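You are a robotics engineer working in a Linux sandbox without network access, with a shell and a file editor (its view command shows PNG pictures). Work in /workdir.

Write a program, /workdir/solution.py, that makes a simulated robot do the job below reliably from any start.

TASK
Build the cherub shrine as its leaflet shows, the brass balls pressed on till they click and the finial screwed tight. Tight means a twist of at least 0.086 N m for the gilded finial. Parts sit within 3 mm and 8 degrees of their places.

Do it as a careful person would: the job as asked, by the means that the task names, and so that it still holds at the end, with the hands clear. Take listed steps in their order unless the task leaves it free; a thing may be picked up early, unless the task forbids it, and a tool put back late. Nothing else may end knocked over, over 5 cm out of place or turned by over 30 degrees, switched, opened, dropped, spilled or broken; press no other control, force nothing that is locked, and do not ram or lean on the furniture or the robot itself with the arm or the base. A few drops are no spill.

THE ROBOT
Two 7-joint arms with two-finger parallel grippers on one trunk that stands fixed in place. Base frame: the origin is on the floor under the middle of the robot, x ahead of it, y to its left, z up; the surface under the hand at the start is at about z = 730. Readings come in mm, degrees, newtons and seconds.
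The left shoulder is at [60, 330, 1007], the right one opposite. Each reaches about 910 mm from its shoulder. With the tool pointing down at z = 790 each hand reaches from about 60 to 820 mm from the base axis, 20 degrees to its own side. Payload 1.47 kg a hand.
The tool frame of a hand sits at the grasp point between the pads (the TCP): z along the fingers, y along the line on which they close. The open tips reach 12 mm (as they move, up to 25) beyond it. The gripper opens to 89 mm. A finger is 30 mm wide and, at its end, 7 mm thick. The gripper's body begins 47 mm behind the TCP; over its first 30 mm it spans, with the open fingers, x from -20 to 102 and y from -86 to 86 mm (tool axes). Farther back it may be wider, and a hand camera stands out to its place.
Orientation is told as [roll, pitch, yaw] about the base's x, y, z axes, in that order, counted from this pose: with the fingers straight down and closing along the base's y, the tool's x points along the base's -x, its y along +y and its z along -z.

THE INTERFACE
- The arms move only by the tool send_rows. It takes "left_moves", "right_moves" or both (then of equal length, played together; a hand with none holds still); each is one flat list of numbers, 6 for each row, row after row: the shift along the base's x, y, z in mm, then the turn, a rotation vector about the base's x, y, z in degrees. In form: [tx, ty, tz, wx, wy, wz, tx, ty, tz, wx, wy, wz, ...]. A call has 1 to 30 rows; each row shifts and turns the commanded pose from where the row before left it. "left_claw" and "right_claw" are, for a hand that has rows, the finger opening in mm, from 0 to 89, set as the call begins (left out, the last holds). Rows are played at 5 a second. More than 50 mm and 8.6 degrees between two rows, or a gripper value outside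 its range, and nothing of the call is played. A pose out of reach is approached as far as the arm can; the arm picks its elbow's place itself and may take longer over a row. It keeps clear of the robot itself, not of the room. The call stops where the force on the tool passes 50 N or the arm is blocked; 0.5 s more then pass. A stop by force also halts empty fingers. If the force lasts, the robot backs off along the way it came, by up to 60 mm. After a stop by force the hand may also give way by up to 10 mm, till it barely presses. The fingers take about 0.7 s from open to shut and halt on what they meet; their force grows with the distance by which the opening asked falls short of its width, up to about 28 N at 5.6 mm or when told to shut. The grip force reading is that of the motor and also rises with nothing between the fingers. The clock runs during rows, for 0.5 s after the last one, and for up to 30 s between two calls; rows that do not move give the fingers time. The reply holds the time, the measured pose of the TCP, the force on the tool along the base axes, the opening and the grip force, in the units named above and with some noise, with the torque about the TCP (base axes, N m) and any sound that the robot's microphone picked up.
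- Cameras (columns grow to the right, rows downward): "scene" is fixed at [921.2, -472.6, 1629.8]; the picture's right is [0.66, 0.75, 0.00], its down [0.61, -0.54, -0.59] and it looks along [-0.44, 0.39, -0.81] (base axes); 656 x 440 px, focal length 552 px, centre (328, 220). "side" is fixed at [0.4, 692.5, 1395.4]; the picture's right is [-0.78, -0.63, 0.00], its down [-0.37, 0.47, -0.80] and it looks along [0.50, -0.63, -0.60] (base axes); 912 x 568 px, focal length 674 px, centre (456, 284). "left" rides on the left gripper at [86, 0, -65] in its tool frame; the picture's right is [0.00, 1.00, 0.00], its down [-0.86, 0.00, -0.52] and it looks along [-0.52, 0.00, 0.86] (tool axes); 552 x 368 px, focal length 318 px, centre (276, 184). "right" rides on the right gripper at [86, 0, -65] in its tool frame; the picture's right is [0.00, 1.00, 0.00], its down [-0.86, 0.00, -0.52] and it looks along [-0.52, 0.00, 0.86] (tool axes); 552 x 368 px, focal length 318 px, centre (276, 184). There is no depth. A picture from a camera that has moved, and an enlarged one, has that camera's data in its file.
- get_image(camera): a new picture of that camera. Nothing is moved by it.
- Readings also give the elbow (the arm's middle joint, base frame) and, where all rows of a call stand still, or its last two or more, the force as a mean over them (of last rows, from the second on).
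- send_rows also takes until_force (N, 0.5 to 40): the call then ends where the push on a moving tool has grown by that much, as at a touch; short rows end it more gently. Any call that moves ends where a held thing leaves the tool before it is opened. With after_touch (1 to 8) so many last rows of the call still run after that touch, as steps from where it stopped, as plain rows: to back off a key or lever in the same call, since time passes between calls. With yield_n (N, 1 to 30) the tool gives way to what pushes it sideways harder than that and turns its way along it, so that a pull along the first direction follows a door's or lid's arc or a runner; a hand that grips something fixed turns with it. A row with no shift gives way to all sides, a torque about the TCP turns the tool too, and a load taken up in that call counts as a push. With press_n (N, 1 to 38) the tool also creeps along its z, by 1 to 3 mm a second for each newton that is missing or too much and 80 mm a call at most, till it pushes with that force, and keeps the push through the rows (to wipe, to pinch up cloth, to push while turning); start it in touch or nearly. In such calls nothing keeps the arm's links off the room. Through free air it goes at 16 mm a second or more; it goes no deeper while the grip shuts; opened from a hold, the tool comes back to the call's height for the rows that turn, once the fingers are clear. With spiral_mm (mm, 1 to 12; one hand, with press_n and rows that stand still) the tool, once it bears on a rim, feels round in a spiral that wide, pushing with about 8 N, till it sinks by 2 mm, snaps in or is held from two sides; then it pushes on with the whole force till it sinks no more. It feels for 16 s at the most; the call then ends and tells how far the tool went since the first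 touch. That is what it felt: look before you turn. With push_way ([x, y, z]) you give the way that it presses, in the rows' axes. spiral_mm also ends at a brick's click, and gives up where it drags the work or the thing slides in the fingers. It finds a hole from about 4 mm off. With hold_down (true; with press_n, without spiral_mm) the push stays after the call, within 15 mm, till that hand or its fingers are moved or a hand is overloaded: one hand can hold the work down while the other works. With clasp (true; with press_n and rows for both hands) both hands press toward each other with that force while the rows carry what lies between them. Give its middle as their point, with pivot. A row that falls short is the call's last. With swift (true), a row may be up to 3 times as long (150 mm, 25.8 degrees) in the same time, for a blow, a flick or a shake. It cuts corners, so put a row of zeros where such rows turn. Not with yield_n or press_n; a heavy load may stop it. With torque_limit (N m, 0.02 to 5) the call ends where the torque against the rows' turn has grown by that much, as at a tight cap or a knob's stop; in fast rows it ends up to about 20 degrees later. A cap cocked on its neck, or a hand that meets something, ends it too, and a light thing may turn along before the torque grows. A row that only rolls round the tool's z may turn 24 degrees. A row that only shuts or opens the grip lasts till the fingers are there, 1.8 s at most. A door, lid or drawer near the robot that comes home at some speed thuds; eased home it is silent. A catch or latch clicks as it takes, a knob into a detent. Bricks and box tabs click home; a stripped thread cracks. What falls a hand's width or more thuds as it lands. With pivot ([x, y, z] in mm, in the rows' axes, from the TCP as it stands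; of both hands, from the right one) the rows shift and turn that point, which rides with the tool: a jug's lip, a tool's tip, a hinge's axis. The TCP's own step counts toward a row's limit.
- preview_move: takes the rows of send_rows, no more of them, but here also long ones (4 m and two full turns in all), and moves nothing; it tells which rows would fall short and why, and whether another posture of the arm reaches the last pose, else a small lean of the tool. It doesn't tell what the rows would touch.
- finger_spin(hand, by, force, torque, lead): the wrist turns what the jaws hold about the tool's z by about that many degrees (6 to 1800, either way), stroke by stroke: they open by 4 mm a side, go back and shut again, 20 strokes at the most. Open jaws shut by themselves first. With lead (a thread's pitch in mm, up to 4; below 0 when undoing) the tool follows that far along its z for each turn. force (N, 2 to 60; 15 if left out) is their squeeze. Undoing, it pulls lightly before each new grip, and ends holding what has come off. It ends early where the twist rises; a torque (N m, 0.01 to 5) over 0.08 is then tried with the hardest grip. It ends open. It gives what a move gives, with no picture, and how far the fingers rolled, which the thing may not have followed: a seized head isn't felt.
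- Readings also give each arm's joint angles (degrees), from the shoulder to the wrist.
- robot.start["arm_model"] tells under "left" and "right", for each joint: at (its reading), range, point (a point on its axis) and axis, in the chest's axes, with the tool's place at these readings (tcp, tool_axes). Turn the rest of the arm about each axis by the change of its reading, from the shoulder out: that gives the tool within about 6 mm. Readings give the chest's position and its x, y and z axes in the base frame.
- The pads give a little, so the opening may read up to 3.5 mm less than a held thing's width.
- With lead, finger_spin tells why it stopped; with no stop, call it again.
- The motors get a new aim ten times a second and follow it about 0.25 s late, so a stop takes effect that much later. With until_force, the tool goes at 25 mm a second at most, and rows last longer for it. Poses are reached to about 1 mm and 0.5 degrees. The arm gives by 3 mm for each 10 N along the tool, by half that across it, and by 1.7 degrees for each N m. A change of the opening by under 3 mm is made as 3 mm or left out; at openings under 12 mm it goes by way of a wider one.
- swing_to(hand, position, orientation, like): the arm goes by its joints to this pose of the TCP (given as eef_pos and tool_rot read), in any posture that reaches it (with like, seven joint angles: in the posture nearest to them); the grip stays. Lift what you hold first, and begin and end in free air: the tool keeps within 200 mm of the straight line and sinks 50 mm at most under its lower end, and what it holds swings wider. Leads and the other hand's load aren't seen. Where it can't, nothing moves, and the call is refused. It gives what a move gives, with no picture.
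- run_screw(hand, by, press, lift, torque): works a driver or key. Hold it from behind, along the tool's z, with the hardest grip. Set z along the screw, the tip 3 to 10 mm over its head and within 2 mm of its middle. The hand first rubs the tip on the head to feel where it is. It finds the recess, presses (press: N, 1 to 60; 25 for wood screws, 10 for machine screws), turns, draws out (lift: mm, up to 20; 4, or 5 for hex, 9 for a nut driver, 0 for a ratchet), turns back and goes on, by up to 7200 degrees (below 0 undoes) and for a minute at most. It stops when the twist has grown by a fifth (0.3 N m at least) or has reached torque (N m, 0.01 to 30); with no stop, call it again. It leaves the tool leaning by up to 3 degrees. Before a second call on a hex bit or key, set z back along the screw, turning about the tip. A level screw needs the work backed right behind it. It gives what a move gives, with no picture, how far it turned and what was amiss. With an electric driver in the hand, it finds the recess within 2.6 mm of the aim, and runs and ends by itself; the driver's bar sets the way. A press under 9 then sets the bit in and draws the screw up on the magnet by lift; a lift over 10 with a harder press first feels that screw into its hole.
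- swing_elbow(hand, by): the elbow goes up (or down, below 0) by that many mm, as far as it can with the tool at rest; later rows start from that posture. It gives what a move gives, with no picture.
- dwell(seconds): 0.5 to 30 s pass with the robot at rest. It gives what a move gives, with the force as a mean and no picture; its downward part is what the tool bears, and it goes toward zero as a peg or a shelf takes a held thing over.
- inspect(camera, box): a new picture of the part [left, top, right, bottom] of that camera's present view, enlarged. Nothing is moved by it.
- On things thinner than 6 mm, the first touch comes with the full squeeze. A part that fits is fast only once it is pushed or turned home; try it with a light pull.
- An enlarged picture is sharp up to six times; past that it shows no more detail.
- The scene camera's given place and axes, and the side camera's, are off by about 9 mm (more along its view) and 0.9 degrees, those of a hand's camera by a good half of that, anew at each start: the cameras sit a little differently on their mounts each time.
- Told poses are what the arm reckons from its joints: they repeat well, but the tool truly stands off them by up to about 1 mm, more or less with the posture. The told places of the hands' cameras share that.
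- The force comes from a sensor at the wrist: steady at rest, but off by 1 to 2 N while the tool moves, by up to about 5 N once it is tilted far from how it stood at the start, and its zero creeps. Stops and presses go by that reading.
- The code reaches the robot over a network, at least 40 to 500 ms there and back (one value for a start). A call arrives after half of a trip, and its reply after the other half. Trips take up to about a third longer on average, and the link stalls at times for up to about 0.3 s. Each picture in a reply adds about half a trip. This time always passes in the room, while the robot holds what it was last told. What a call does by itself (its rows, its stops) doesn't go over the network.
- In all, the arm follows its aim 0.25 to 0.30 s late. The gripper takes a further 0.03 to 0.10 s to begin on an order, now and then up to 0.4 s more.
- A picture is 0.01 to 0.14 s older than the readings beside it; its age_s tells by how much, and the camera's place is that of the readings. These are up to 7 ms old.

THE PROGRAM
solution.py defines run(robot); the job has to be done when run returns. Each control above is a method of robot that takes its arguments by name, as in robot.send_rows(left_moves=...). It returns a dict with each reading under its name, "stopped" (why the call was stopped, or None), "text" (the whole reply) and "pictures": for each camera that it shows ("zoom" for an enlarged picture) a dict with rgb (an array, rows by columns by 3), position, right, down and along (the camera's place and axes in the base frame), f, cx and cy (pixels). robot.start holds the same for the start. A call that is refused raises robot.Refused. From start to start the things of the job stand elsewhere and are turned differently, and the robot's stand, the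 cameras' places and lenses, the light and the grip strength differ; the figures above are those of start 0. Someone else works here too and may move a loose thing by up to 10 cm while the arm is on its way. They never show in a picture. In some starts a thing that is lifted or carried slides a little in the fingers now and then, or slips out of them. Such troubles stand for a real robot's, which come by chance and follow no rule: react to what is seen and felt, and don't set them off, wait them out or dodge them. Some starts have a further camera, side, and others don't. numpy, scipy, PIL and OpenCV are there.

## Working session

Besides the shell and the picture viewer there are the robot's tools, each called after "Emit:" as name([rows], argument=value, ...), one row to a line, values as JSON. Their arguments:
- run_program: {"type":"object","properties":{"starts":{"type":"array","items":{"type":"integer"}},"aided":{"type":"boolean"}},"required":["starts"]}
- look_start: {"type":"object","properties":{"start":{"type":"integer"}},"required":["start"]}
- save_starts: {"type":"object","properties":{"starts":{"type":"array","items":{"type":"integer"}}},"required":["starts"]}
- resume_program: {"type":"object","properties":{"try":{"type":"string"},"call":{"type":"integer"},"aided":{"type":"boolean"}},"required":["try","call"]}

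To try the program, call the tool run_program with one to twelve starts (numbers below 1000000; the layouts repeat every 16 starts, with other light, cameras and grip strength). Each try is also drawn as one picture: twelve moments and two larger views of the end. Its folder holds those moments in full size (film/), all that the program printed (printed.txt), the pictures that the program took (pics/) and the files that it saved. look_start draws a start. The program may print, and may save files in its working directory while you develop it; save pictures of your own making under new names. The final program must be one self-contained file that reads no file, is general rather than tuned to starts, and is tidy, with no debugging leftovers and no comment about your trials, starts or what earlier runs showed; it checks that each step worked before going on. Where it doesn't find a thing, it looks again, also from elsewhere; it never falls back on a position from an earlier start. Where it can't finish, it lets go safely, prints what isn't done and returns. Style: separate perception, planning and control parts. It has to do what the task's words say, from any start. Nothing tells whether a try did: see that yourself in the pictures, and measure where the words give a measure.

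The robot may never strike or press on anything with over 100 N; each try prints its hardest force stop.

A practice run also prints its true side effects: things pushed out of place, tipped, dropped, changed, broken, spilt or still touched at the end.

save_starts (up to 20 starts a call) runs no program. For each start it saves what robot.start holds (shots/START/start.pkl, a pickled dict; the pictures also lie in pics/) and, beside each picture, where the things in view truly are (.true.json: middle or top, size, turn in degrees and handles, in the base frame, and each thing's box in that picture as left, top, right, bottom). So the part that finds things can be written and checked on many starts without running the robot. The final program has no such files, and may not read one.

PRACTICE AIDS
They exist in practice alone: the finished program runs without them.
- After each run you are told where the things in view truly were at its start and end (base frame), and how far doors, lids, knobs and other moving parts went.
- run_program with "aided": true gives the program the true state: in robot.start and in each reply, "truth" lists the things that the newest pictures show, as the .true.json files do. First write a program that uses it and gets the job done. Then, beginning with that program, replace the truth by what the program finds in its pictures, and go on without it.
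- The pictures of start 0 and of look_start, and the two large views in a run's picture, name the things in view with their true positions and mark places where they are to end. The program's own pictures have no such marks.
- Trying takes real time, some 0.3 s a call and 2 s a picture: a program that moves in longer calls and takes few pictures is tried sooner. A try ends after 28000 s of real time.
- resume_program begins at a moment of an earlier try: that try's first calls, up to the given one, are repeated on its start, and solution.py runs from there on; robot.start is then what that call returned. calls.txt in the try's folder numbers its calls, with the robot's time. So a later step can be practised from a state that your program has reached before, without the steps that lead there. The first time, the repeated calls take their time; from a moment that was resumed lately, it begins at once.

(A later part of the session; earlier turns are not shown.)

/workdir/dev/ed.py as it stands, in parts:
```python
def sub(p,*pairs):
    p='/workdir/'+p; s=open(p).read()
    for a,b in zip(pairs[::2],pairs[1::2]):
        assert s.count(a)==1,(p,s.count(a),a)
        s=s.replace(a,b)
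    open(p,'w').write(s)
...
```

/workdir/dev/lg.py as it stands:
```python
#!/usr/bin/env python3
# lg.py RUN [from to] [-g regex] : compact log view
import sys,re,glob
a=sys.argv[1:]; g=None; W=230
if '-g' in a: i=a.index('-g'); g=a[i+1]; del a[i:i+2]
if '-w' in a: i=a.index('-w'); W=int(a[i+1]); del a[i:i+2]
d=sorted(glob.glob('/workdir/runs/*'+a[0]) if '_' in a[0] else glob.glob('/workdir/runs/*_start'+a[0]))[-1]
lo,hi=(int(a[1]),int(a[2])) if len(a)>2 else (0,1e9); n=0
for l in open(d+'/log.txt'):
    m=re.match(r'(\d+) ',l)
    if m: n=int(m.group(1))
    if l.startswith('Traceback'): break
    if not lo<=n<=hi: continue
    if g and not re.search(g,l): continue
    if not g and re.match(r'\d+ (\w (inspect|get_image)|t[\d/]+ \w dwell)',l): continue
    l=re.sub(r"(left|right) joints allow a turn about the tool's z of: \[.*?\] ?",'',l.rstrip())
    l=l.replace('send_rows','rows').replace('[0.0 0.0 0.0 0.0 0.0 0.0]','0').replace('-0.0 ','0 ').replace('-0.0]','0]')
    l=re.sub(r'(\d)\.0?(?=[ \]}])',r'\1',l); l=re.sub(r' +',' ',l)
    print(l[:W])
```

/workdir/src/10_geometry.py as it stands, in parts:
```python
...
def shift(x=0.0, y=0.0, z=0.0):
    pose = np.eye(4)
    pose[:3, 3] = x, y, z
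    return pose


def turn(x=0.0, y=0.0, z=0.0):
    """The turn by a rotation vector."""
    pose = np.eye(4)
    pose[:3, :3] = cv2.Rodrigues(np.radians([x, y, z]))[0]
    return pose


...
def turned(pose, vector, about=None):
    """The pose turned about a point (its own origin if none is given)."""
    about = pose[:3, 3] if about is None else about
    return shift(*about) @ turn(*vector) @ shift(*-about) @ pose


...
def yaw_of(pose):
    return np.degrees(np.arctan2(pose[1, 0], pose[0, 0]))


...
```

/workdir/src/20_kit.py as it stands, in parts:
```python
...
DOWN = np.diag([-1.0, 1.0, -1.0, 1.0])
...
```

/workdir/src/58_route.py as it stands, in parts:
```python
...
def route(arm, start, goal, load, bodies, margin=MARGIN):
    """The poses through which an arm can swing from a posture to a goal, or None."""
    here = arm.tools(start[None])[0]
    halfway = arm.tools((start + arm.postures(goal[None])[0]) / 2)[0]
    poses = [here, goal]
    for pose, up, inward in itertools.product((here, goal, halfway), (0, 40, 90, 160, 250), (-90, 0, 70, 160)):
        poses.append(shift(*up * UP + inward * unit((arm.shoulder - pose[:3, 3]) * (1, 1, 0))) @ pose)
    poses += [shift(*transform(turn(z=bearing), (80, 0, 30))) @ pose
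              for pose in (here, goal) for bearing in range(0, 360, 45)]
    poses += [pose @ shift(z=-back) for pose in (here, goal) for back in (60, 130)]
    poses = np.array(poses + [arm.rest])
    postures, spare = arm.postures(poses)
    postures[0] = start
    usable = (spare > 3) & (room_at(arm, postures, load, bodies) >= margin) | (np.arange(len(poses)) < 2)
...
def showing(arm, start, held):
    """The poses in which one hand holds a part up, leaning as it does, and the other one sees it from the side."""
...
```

```bash
cd /workdir; dev/lg.py 046_start26 600 655 -w 260 | cut -c1-260; echo ======; dev/lg.py 046_start30 530 555 -w 200 | head -32
```

```text
 FIT 0600_134_pick_panel sup 0.58 ext 326 moved [-0.35 0.35 -0.13 0.38 0.21 -1.17]
601 t842/801 r rows {moves: 2x[17.8 -2.8 -8.8 0.6 0.2 -1.3]} -> [435.1 -241.1 839.1] [62.8 -7.4 -104] F[-0.9 -1.2 0.8] g14.0
602 t845/803 r rows {until_force: 6 moves: 14x[42.2 -13.6 -22.1 -0.1 0.1 -0.1]} -> [477.5 -254.4 817.5] [62.7 -7.5 -104.4] F[-1.1 -1.1 0.9] g14.0
603 t847/807 r rows {moves: 2x0 claw: 0} -> [477.5 -254.4 817.5] [62.8 -7.5 -104.4] F[-0.9 -1.2 0.9] g2.4
604 t849/814 r rows {moves: 7x[0 0 44 0 0 0]} -> [476.9 -254.4 861.8] [62.7 -7.5 -104.4] F[-0.6 -0.7 0.4] g2.4
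CK 604 seat cherub panel
605 t851/818 r swing_to -> [533.8 -310.5 891.4] [62.4 -7.2 -104.1] F[-1 -1.1 0.4] g2.4
606 swing_to {'position': [285.0, -425.0, 1130], 'orientation': [0.0, 0.0, 180]} REFUSED it found no way there; nothing moved
607 t853/819 r rows {until_force: 8 moves: 4x[18.9 2.4 -0.5 11.3 3.1 -2.1]} -> [551.8 -306.9 891.1] [56.7 2.4 -106.1] F[-1.1 -1.2 0.5] g2.4
608 t853/820 r swing_to -> [552.2 -308.2 891.2] [56.4 2.8 -106.1] F[-0.8 -1.2 0.1] g2.4
609 t855/821 r rows {until_force: 8 moves: 4x[15.5 3.3 6.5 10.2 3.1 -1.7]} -> [567.6 -304.7 897.7] [50.4 11.5 -108.6] F[-0.7 -1.5 0.1] g2.4
610 t856/822 r swing_to -> [567.4 -304.7 897.6] [50.5 11.5 -108.6] F[-0.7 -1.5 0.1] g2.4
611 t857/823 r rows {until_force: 8 moves: 4x[10.3 1.9 13.2 9 3.5 -1.7]} -> [577.9 -302.8 911.3] [43.8 18.8 -111.9] F[-0.4 -1.1 0.2] g2.4
612 t858/824 r swing_to -> [577.9 -302.7 911.3] [43.9 18.8 -111.9] F[-0.5 -1 0.2] g2.4
613 t860/826 r rows {until_force: 8 moves: 4x[3.8 -0.5 17.5 7.4 3.7 -1.9]} -> [581.5 -303.4 928.6] [36.8 24.2 -116.5] F[-0.6 -1.5 -0.1] g2.4
614 t860/826 r swing_to -> [581.4 -303.3 928.5] [36.8 24.1 -116.5] F[-0.5 -1.5 0.1] g2.4
615 t862/828 r rows {until_force: 8 moves: 5x[-2.6 -3.8 21.6 6 3.9 -1.9]} -> [578.7 -306.7 950] [30 27.6 -121.3] F[-0.8 -1 0.3] g2.4
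616 t863/829 r swing_to -> [578.9 -307.1 950] [30 27.5 -121.3] F[-0.4 -1.4 0.1] g2.4
617 t865/831 r rows {until_force: 8 moves: 6x[-10.4 -8 23.3 4.8 4.7 -2.5]} -> [568.5 -315.4 973.6] [22.5 28.7 -127.4] F[-0.3 -1.2 -0.2] g2.4
618 t866/831 r swing_to -> [568.4 -315.3 973.1] [22.5 28.7 -127.4] F[-0.4 -1.1 -0.1] g2.4
619 t868/833 r rows {until_force: 8 moves: 7x[-17.8 -11.8 24.1 3.5 4.7 -3]} -> [550.6 -327.5 997.1] [15.7 28.7 -133.5] F[-0.1 -1.3 -0.2] g2.4
620 t868/834 r swing_to -> [550.8 -327.4 996.9] [15.7 28.7 -133.4] F[0 -1.3 -0.2] g2.4
621 t870/836 r rows {until_force: 8 moves: 8x[-25.9 -15.4 23.9 1.9 5.4 -4.1]} -> [525.5 -342.7 1021.6] [10.1 25.7 -140.4] F[0 -1.2 -0.5] g2.4
622 t871/837 r swing_to -> [525.4 -342.5 1020.9] [9.8 26.3 -140] F[-0.2 -1 -0.4] g2.4
623 t874/839 r rows {until_force: 8 moves: 10x[-34 -18.6 23 1 5.6 -5.1]} -> [490.1 -361.6 1044] [5.6 22.2 -147] F[-0.2 -1.1 0.2] g2.4
624 t875/840 r swing_to -> [491.1 -361.3 1043.8] [5.6 22.2 -147] F[-0.2 -1.1 0] g2.4
625 t878/843 r rows {until_force: 8 moves: 11x[-40.9 -19.3 22.5 0.7 5.8 -5.9]} -> [450.9 -381 1065.5] [1.7 17.6 -153.9] F[-0.2 -1 0] g2.4
626 t878/843 r swing_to -> [450.9 -380.8 1066] [1.7 17.6 -154.4] F[-0.1 -0.9 -0.2] g2.4
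627 t881/846 r rows {until_force: 8 moves: 12x[-49.2 -18.6 22 -0.6 5.9 -7]} -> [401.4 -399.2 1088.1] [-0.1 11.8 -161.5] F[0 -0.7 0.1] g2.4
628 t882/847 r swing_to -> [401.6 -399.1 1087.9] [0 11.8 -162] F[-0.1 -0.8 0] g2.4
629 t885/850 r rows {until_force: 8 moves: 13x[-55.3 -15.9 21.3 -0.8 5.8 -8.3]} -> [345.6 -415.1 1109] [-0.6 6.1 -170.4] F[-0.1 -0.9 -0.1] g2.4
630 t886/851 r swing_to -> [346.6 -414.9 1109.8] [-0.5 6.1 -170.4] F[-0.4 -0.7 0] g2.4
631 t890/854 r rows {until_force: 8 moves: 14x[-61.6 -10.1 20.2 -1 6 -9.6]} -> [284.5 -425.1 1128.7] [-0.1 0.1 179.8] F[-0.2 -0.7 0.1] g2.4
632 t890/855 r swing_to -> [284.6 -425 1129.8] [-0.1 0 179.8] F[-0.1 -0.8 -0.1] g2.4
633 t893/857 r swing_to -> [420.3 -149.5 1130.5] [62.7 -7.3 166.1] F[-1.8 0.4 0.4] g2.4
635 t896/860 l rows {moves: 2x0 claw: 70} -> [284.9 425.2 1130.3] [-0.1 0.1 -179.9] F[-0.1 0.3 0.8] g69.7
636 t898/862 l swing_to -> [359 254.3 1299.1] [11.7 -2.6 -135.3] F[-0.5 0.5 1] g69.7
637 swing_to {'position': [408.5, -52.6, 1252.8], 'orientation': [-0.0, -23.9, -90]} REFUSED it found no way there; nothing moved
638 t900/865 l rows {until_force: 8 moves: 9x[21.3 -34.8 -2.8 -2.7 1.2 5.9]} -> [379.9 219.9 1296.9] [12.3 -5.4 -129.4] F[-0.3 0.4 1.1] g69.7
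639 t901/865 l swing_to -> [380.1 220.1 1296.7] [12.4 -5.5 -129.4] F[-0.5 0.7 0.8] g69.7
640 t904/868 l rows {until_force: 8 moves: 9x[17.7 -39.8 -4.6 -2.8 1.5 5.8]} -> [398.1 179.8 1291.6] [13.3 -8.5 -123.8] F[-0.7 0.7 1.1] g69.7
641 t905/868 l swing_to -> [397.6 180.9 1292.4] [12.6 -8.6 -123.6] F[-0.2 0.5 1.1] g69.7
642 t907/871 l rows {until_force: 8 moves: 10x[13.2 -43 -5.7 -2.8 2.1 5.9]} -> [411.2 137.4 1285.8] [12.4 -12.2 -118] F[0 0.5 0.9] g69.7
643 t908/872 l swing_to -> [411.2 137.7 1287.3] [12.4 -12.2 -117.9] F[-0.3 0.5 1] g69.7
644 t909/873 l rows {until_force: 8 moves: 10x[7.4 -45 -7.2 -2.4 3 6.1]} -> [411.1 134.5 1286] [12.1 -12.5 -117.4] F[-0.2 0.9 0.8] g69.7 left hand out of reach, approached as far as the arm can: row 2 (row 2: the arm would meet the other arm; short by 5 mm and
>> Step 11: the left arm finds no way.
CK 644 recover
CK 644 do cherub panel
CK 644 seat cherub panel
645 t912/877 l swing_to -> [284.7 425.5 1129.9] [0.1 -0.1 -179.9] F[0.2 0.2 0.7] g69.7
646 t915/880 l swing_to -> [358.9 254.9 1299.3] [11.5 -2.8 -135.2] F[-0.4 0.8 0.6] g69.7
647 swing_to {'position': [408.7, -52.5, 1252.8], 'orientation': [-0.0, -23.9, -90]} REFUSED it found no way there; nothing moved
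648 t917/883 l rows {until_force: 8 moves: 9x[21.6 -34.9 -2.9 -2.7 1.2 5.8]} -> [380.8 220 1296.9] [12.3 -5.4 -129.6] F[-0.1 0.7 0.9] g69.7
649 t918/884 l swing_to -> [380.8 220.2 1296.7] [12.4 -5.4 -129.5] F[-0.4 0.7 0.8] g69.7
650 t920/886 l rows {until_force: 8 moves: 9x[17.3 -39.4 -4.5 -2.8 1.8 5.9]} -> [397.3 180 1291.8] [12.7 -8.9 -123.4] F[-0.1 0.2 0.9] g69.7
651 t921/887 l swing_to -> [398.3 181.5 1292.1] [12.8 -8.9 -123.5] F[-0.1 0.7 1.4] g69.7
652 t924/890 l rows {until_force: 8 moves: 10x[12.8 -43.2 -5.4 -2.4 2.3 5.7]} -> [410.9 138.1 1287.7] [11.9 -12.1 -118.1] F[-0.2 0.6 0.9] g69.7
653 t925/891 l swing_to -> [410.9 138.2 1287.3] [11.9 -12.1 -117.5] F[-0.5 0.7 0.9] g69.7
654 t926/892 l rows {until_force: 8 moves: 10x[8 -45.2 -7.3 -2.7 2.7 5.8]} -> [411.8 134.3 1286.2] [12.3 -12.5 -117.1] F[-0.1 0.4 1.1] g69.7 left hand out of reach, approached as far as the arm can: row 2 (row 2: the arm would meet the other arm; short by 5 mm
>> Step 11: the left arm finds no way.
CK 654 recover
CK 654 do cherub panel
CK 654 seat cherub panel
655 t929/895 l swing_to -> [285 425.5 1129.8] [-0.1 0 180] F[-0.5 0.2 1.1] g69.7
======
531 t862/863 r rows {moves: 2x0 claw: 85} -> [571.5 145.4 892.3] [-0.2 31.1 179.8] F[0 0.1 -0.8] g84.7
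533 t864/865 r swing_to -> [525.2 192.2 859.7] [31.9 48.7 -158.9] F[-0.8 0.4 -1.2] g84.7
535 t866/866 r rows {moves: 2x0 claw: 50} -> [524.9 192.3 859.4] [31.9 48.7 -158.8] F[-0.4 0.4 -1.2] g49.6
537 t868/868 r swing_to -> [576.2 93.3 883] [-26.2 13.4 139.6] F[0.3 0.1 -0.5] g49.6
539 t871/870 r rows {moves: 2x0 claw: 15} -> [576.7 92.6 883.2] [-26.5 13.5 139.6] F[0.3 0.2 -0.4] g14.8
CK 540 stock
STOCK 0.2s {'candle': -1} cog [612, 145, 748] up1 s0.25
CK 540 do cherub panel
MOVE left cherub panel [546, -200, 774] up0.5 s0.52 -> [397 9 865] cost 6.4 w 3 lean 62 0.0
541 t873/872 r swing_to -> [576.6 13.3 913.4] [-26.6 13.5 139.6] F[0.7 -0.2 0] g14.8
542 t876/875 r swing_to -> [284.2 -424.9 1130.3] [-0.2 0 179.8] F[0.2 -0.1 -0.1] g14.8
543 t878/876 l swing_to -> [366 298.6 1143.9] [6.2 -40.2 60.3] F[1.1 -1.2 -0.7] g61.0
544 t881/878 l swing_to -> [414.2 -200.6 849.8] [62 0.1 -89.9] F[1.2 -2.5 -1.6] g61.0
546 t883/880 l rows {moves: 2x0 claw: 14} -> [414.7 -200.2 850.1] [62 -0.1 -89.9] F[1.3 -2.8 -1.4] g13.7
 FIT 0547_129_pick_panel sup 0.54 ext 247 moved [-0.08 0.55 -0.15 -0.11 0.38 -0.39]
548 t885/882 l rows {moves: 2x[18 1.2 -8.9 0 0.5 -0.3]} -> [432.5 -198.7 841.6] [61.2 0.1 -89.9] F[1.6 -2.7 -1.4] g13.7
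549 t889/884 l rows {until_force: 6 moves: 15x[44.1 -0.5 -24.2 -0.2 -0.3 -0.3]} -> [477 -200.4 818] [61.6 -0.3 -90.4] F[0.8 -2.9 -1.3] g13.7
550 t890/888 l rows {moves: 2x0 claw: 0} -> [477.1 -200.1 817.7] [61.6 -0.3 -90.3] F[0.9 -2.6 -1.3] g2.2
551 t892/897 l rows {moves: 7x[0 0 44 0 0 0]} -> [476.5 -200.2 861.8] [61.5 -0.3 -90.4] F[1.4 -2.9 -1.6] g2.2
CK 551 seat cherub panel
552 t894/899 l swing_to -> [433.1 -144 951.7] [61.5 -0.3 -90.3] F[1.1 -2.9 -2.1] g2.2
553 t896/902 l swing_to -> [420.8 149.7 1129.4] [61.7 -0.2 -0.6] F[1.6 -1.2 -1.1] g2.2
555 t899/904 r rows {moves: 2x0 claw: 70} -> [284.9 -425.2 1130] [-0.1 -0.1 179.8] F[0 -0.1 0.2] g69.9
>> Step 11: the right arm has no clear way.
CK 555 recover
CK 555 do cherub panel
CK 555 seat cherub panel
>> Step 11: the right arm has no clear way.
CK 555 recover
CK 555 do cherub panel
CK 555 seat cherub panel
>> Step 11: the right arm has no clear way.Exception ignored on flushing sys.stdout:
BrokenPipeError: [Errno 32] Broken pipe
```

```bash
cd /workdir
cd dev; cat > /tmp/x.py <<'E'
from ed import *
sub('src/58_route.py','''    here = arm.tools(start[None])[0]
    here[:3, 3] = 420, 150 * arm.outward, 1130
    tools = np.array([turned(here, (0, 0, yaw - yaw_of(here @ turn(z=90)))) for yaw in (-90, 90)])
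''','''    x, _, z = arm.tools(start[None])[0, 2, :3]
    lean = np.degrees(np.arctan2(x, -z)).clip(-65, 65)
    tools = shift(420, 150 * arm.outward, 1130) @ [turn(z=0), turn(z=180)] @ DOWN @ turn(y=lean)
''')
E
python3 - < /tmp/x.py; cat ed.py; cat lib.py; cd ..; dev/lg.py 046_start31 300 1520 -g "TRUE.*ball|^>> Step|MOVE" -w 170 | head -50
```

```text
def sub(p,*pairs):
    p='/workdir/'+p; s=open(p).read()
    for a,b in zip(pairs[::2],pairs[1::2]):
        assert s.count(a)==1,(p,s.count(a),a)
        s=s.replace(a,b)
    open(p,'w').write(s)
def between(p,a,b,new):
    p='/workdir/'+p; s=open(p).read(); assert s.count(a)==1,(p,s.count(a),a); i=s.index(a); j=s.index(b,i+1) if b else len(s)
    open(p,'w').write(s[:i]+new+s[j:])
import glob,sys,pickle,time,os
sys.path.insert(0,'/workdir/dev')
for _f in sorted(glob.glob('/workdir/src/*.py')): exec(compile(open(_f).read(),_f,'exec'))
exec(compile(open('/workdir/dev/harness.py').read(),'harness','exec')); print=_print; ld=_load; dump=_dump; desc=_desc; ovl=_draw
from sheet import sheet,gam
np.set_printoptions(precision=2,suppress=True,linewidth=170)
def rectify(p,T,xr,yr,s,g=0.6,tick=10):
    X,Y=np.meshgrid(np.arange(xr[0],xr[1],1/s),np.arange(yr[1],yr[0],-1/s))
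    W=transform(inverse(p['T'])@T,np.stack([X,Y,0*X],-1))
    uv=W[...,:2]/W[...,2:]*p['f']+[p['cx']-.5,p['cy']-.5]
    im=gam(cv2.remap(p['rgb'],uv.astype('f'),None,cv2.INTER_CUBIC),g); o=im.copy()
    for x in range(-1000,1000,tick):
        if xr[0]<x<xr[1]:
            u=int(round((x-xr[0])*s)); o[:,u]=(255,0,0) if x==0 else (0,255,255)
            if x%(2*tick)==0: cv2.putText(im,str(x),(u-8,im.shape[0]-3),0,.35,(255,0,0),1)
        if yr[0]<x<yr[1]:
            v=int(round((yr[1]-x)*s)); o[v]=(255,0,0) if x==0 else (0,255,255)
            if x%(2*tick)==0: cv2.putText(im,str(x),(0,v+3),0,.35,(255,0,0),1)
    return cv2.addWeighted(im,.8,o,.2,0)
def told(p):
    T=np.eye(4); T[:3]=np.column_stack([p[k] for k in("right","down","along","position")]); return T
def vec(T): return np.r_[T[:3,3],turn_between(np.eye(4),T)]
def mat(x): return shift(*x[:3])@turn(*x[3:])
def load(s): return pickle.load(open(glob.glob(f'/workdir/runs/00[67]_start{s}/data.pkl')[0],'rb'))
def mkview(p,mount):
    T=told(p)@inverse(CAMERA); T[:3,3]=p['read'][p['cam']+'_eef_pos']
    v=View(p,T@mount,fingers(p['read'][p['cam']+'_finger_gap'],T)); v.tool=T; v.tag=p['tag']; v.cam=p['cam']; return v

def survey_data(s):
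    M=pickle.load(open('/workdir/dev/mounts.pkl','rb')); D=load(s); V=[mkview(p,M[s,p['cam']]) for p in D['pics']]
    cast={v.cam:colour_cast(v) for v in V if v.tag=='over'}
    for v in V: v.cast=cast[v.cam]; v.doubt=.6
    return D,V
def rundir(a): return sorted(glob.glob('/workdir/runs/*'+a if '_' in str(a) else f'/workdir/runs/*_start{a}'))[-1]
def ldf(run,pat,sub='fits'): return ld(sorted(glob.glob(f'{rundir(run)}/{sub}/*{pat}*.pkl'))[0])
def zoom(view,point,mm,bodies=(),hiders=(),g=.5,size=500):
    """crop of about mm width round a 3D point, with the bodies' edges dotted"""
    c=view.project(np.array(point,float)); k=size/(mm/view.pixel_size(np.array(point,float))); o=size/2-k*c
    im=cv2.warpAffine(gam(view.rgb,g),np.c_[k*np.eye(2),o],(size,size),flags=cv2.INTER_CUBIC)
    for b,col in zip(bodies,[(255,0,0),(0,255,0),(0,90,255),(255,255,0)]*9):
        t=Trace(b,view,[h for h in (*hiders,*bodies) if h is not b],1500)
        for u in np.round(view.project(transform(b.pose,t.points))*k+o).astype(int):
            if 0<=u[0]<size and 0<=u[1]<size: im[u[1],u[0]]=col
    return im
def show(ims,cols=3,scale=1,tags=None): sheet(ims,tags or range(len(ims)),'/tmp/s.png',cols,scale)
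def trace_find():
    """print every recognise() made by find()"""
    def rec(g,v,h,r):
        t,res=_recognise(g,v,h,r); top=_sys._getframe(1).f_locals.get('top',0)
        print('   try top %.2f'%top,desc(g[0]),len(g),'views',len(v),'->',desc(t),'ext %.0f'%res.extent); return t,res
    globals()['recognise']=rec
def truth(s):
    import json
    out={}
    for f in glob.glob(f'/workdir/shots/{s%16}/pics/*.true.json'):
        d=json.load(open(f))
        for t in (d if isinstance(d,list) else d['things']): out[str(t.get('centre'))]=t
    return list(out.values())
MOVE right ball [703, -280, 751] up1 s0.80 -> [556 -50 814] cost 0.9 w 19 lean 0 0.0
>> Step 8: the ball slipped out of the fingers.
MOVE right ball [401, -430, 739] up1 s0.69 -> [556 -50 814] cost 5.3 w 19 lean 0 0.0
>> Step 9: there is no way to bring the ball to its seat.
>> Step 9: there is no way to bring the ball to its seat.
>> Step 9: there is no way to bring the ball to its seat.
>> Step 9: there is no way to bring the ball to its seat.
MOVE left ball [546, -124, 813] up0.5 s0.34 -> [468 155 751] cost 53 w 19 lean 28 6.0
>> Step 9: the ball isn't where it was.
>> Step 9: there is no way to bring the ball to its seat.
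MOVE right ball [404, -263, 754] up0.5 s0.43 -> [415 -49 814] cost 17.6 w 19 lean 47 15.0
>> Step 9: the fingers missed the ball.
>> Step 9: there is no way to bring the ball to its seat.
MOVE left timer case [684, 277, 816] up1 s0.63 -> [485 -88 870] cost 0 w 50 lean 0 0.0
```

```bash
cd /workdir; ls runs/046_start31/ | head -20; dev/lg.py 046_start31 300 520 -g "STOCK|fallen|^>> Step|MOVE|CK.*(do|rec)" -w 260 | head -40; grep "TRUE" runs/046_start31/log.txt | grep -i -E "ball" | head
```

```text
calls.txt
ck
film
film.png
fits
log.txt
pics
printed.txt
solution.py
CK 308 do ball
MOVE right ball [703, -280, 751] up1 s0.80 -> [556 -50 814] cost 0.9 w 19 lean 0 0.0
>> Step 8: the ball slipped out of the fingers.
CK 319 recover
STOCK 0.4s {'candle': 1, 'ball': -1} plinth [486, -60, 777] up1 s0.83; finial [654, 17, 759] up1 s0.48
CK 333 fallen
>> fallen r170 ball [556, -76, 807] up0.4 s0.35
 FIT 0333_090_fallen_ball sup 0.35 ext 0 moved [0 0 0 0 0 0]
STOCK 0.1s {'ball': -1}
CK 355 fallen
>> fallen r50 ball [831, 453, 733] up-0.1 s0.39
 FIT 0355_092_fallen_ball sup 0.39 ext 0 moved [0 0 0 0 0 0]
STOCK 0.2s {'ball': -1}
CK 377 fallen
>> fallen r50 ball [409, -74, 811] up0.6 s0.24
 FIT 0377_094_fallen_ball sup 0.24 ext 0 moved [0 0 0 0 0 0]
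STOCK 0.2s {'ball': -1}
CK 399 fallen
>> fallen r50 ball [556, -85, 812] up0.7 s0.43
 FIT 0399_096_fallen_ball sup 0.43 ext 0 moved [0 0 0 0 0 0]
CK 409 do ball
MOVE right ball [401, -430, 739] up1 s0.69 -> [556 -50 814] cost 5.3 w 19 lean 0 0.0
CK 434 do ball
STOCK 3.0s {'ball': -1} plinth [485, -59, 777] up1 s0.83; cherub panel [667, -348, 808] up1 s0.73; medallion [589, -339, 764] up1 s0.70; wing [589, -220, 774] up1 s0.66; wing [660, -220, 774] up1 s0.79; timer case [684, 277, 816] up1 s0.63; candle [506, -450, 
STOCK 0.3s {'ball': -1}
CK 497 fallen
>> fallen r50 ball [561, -85, 814] up0.7 s0.49
 FIT 0497_119_fallen_ball sup 0.49 ext 0 moved [0 0 0 0 0 0]
CK 506 do ball
>> Step 9: there is no way to bring the ball to its seat.
CK 506 recover
STOCK 0.6s {'ball': -1} plinth [485, -59, 777] up1 s0.83; wing [589, -220, 774] up1 s0.66; wing [660, -220, 774] up1 s0.79; finial [654, 17, 759] up1 s0.48
CK 519 fallen
>> fallen r170 ball [557, -86, 810] up-0.2 s0.17
 FIT 0519_124_fallen_ball sup 0.17 ext 0 moved [0 0 0 0 0 0]
```

```bash
cd /workdir; dev/lg.py 046_start31 308 322 -w 200; cat dev/slips.py | head -30; ls runs/046_start31/pics | wc -l; ls runs/046_start31/pics | head -5
```

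```text
308 t549/507 r rows {moves: 6x[1.2 -0.2 70 0 0 0]} -> [412.8 -112.2 918.2] [0.9 -0.4 105] F[0.3 -0.6 0.2] g0 stops so far: 2
CK 308 do ball
MOVE right ball [703, -280, 751] up1 s0.80 -> [556 -50 814] cost 0.9 w 19 lean 0 0.0
309 t552/509 r swing_to -> [703.9 -280 838.2] [0 0.1 30.2] F[-0.1 -0.4 0.2] g0 stops so far: 2
311 t555/510 r rows {moves: 2x0 claw: 30} -> [703 -280.2 838.4] [0 0.2 30.2] F[0.2 -0.4 -0.1] g29.9 stops so far: 2
 FIT 0312_087_pick_ball sup 0.76 ext 28 moved [ 0.47 -1.07 0.03 0 0 0.72]
 FIT 0312_088_pick_ball sup 0.31 ext 80 moved [-1.02 -1.02 -0.24 -0 -0 -1.53]
313 t557/512 r rows {moves: 2x[0.8 -0.8 -20.1 0.1 -0.2 -0.2]} -> [704.1 -280.8 818.9] [0 0.1 29.7] F[0 -0.2 0.4] g29.9 stops so far: 2
314 t561/513 r rows {until_force: 6 moves: 15x[-0.3 -0.2 -50.5 0 -0.1 0.3]} -> [703.8 -280.8 768.4] [0.2 -0.4 30.2] F[-0.3 -0.6 0.2] g29.9 stops so far: 2
315 t562/516 r rows {moves: 2x0 claw: 0} -> [703.8 -280.8 768.5] [0.2 -0.4 30.2] F[-0.2 -0.6 0.4] g18.7 stops so far: 2
316 t565/519 r rows {moves: 7x[0 0 44 0 0 0]} -> [703.1 -280.9 812.3] [0.2 -0.4 30.2] F[-0.2 -0.3 0] g18.7 stops so far: 2
CK 316 seat ball
317 t567/520 r swing_to -> [703.4 -279.5 901] [0.2 -0.4 30.2] F[-0.2 -0.7 0] g18.7 stops so far: 2
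318 t569/523 r swing_to -> [556.3 -50.4 868.4] [-0.1 0.1 104.9] F[-0.1 -0.5 0] g0 T[0.06 0 0.02] stops so far: 2 stopped (right hand): the held thing left the tool
>> Step 8: the ball slipped out of the fingers.
CK 319 recover
320 t573/531 r rows {moves: 2x0 claw: 8} -> [556.6 -50.5 868.3] [0 0.1 104.8] F[0 -0.5 0.1] g8.2 heard: thud stops so far: 2
321 t575/532 r rows {moves: 6x[0 0.1 70 0 0 0]} -> [556.7 -51.5 938.7] [-0.1 0.1 104.8] F[-0.2 -0.2 0.2] g8.2 stops so far: 2
322 t578/533 r swing_to -> [642.3 -150.9 934.8] [-10.9 -12.8 148.2] F[-0.1 -0.4 0.5] g8.2 stops so far: 2
import re,glob,collections,sys
N=collections.Counter()
for f in sorted(g for p in sys.argv[1:] for g in glob.glob(f'/workdir/runs/{p}_start*/log.txt')):
    t0=z0=0;last=''
    for l in open(f):
        m=re.match(r'(\d+) t(\d+)/',l)
        if m:
            t=int(m.group(2))
            if 'claw: 0}' in l: t0=t; z0=float(re.search(r'-> \[(.*?)\]',l).group(1).split()[2])
            if 'dwell' not in l: last=l;tl=t
        if l.startswith('MOVE'): N[re.match(r'MOVE \w+ (.*?) \[',l).group(1)]+=1
        if 'slipped out' in l: print(f[14:25],last.split()[0],l[3:].split(' slipped')[0],'dt',tl-t0,last.split()[3],'dz %.0f'%(float(re.search(r'-> \[(.*?)\]',last).group(1).split()[2])-z0),'thud' in last)
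print(sum(N.values()),dict(N))
1292
000_left.json
000_left.png
000_right.json
000_right.png
000_scene.json
```

View /workdir/runs/046_start31/film.png

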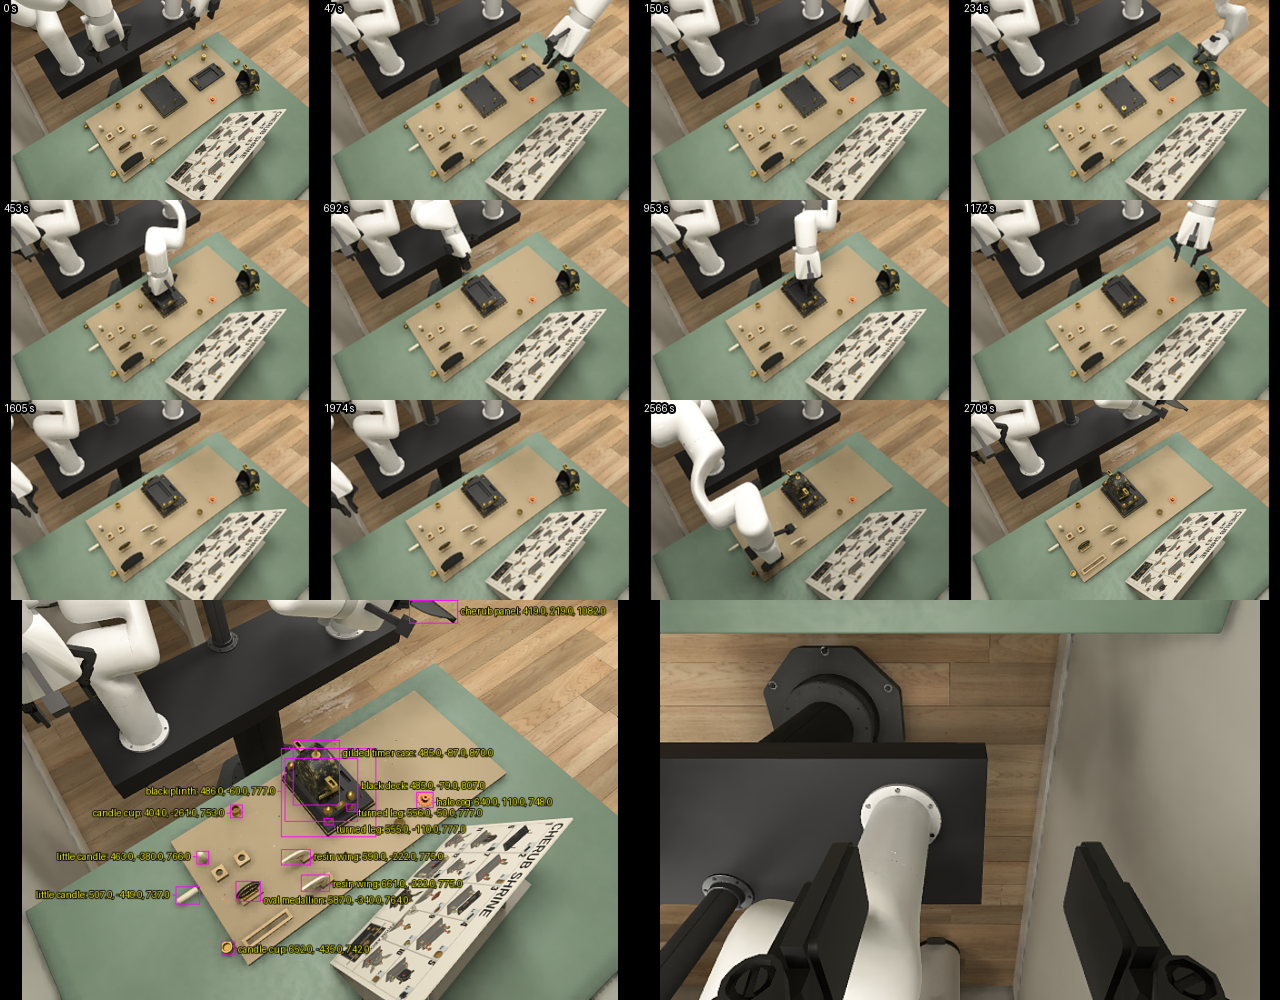

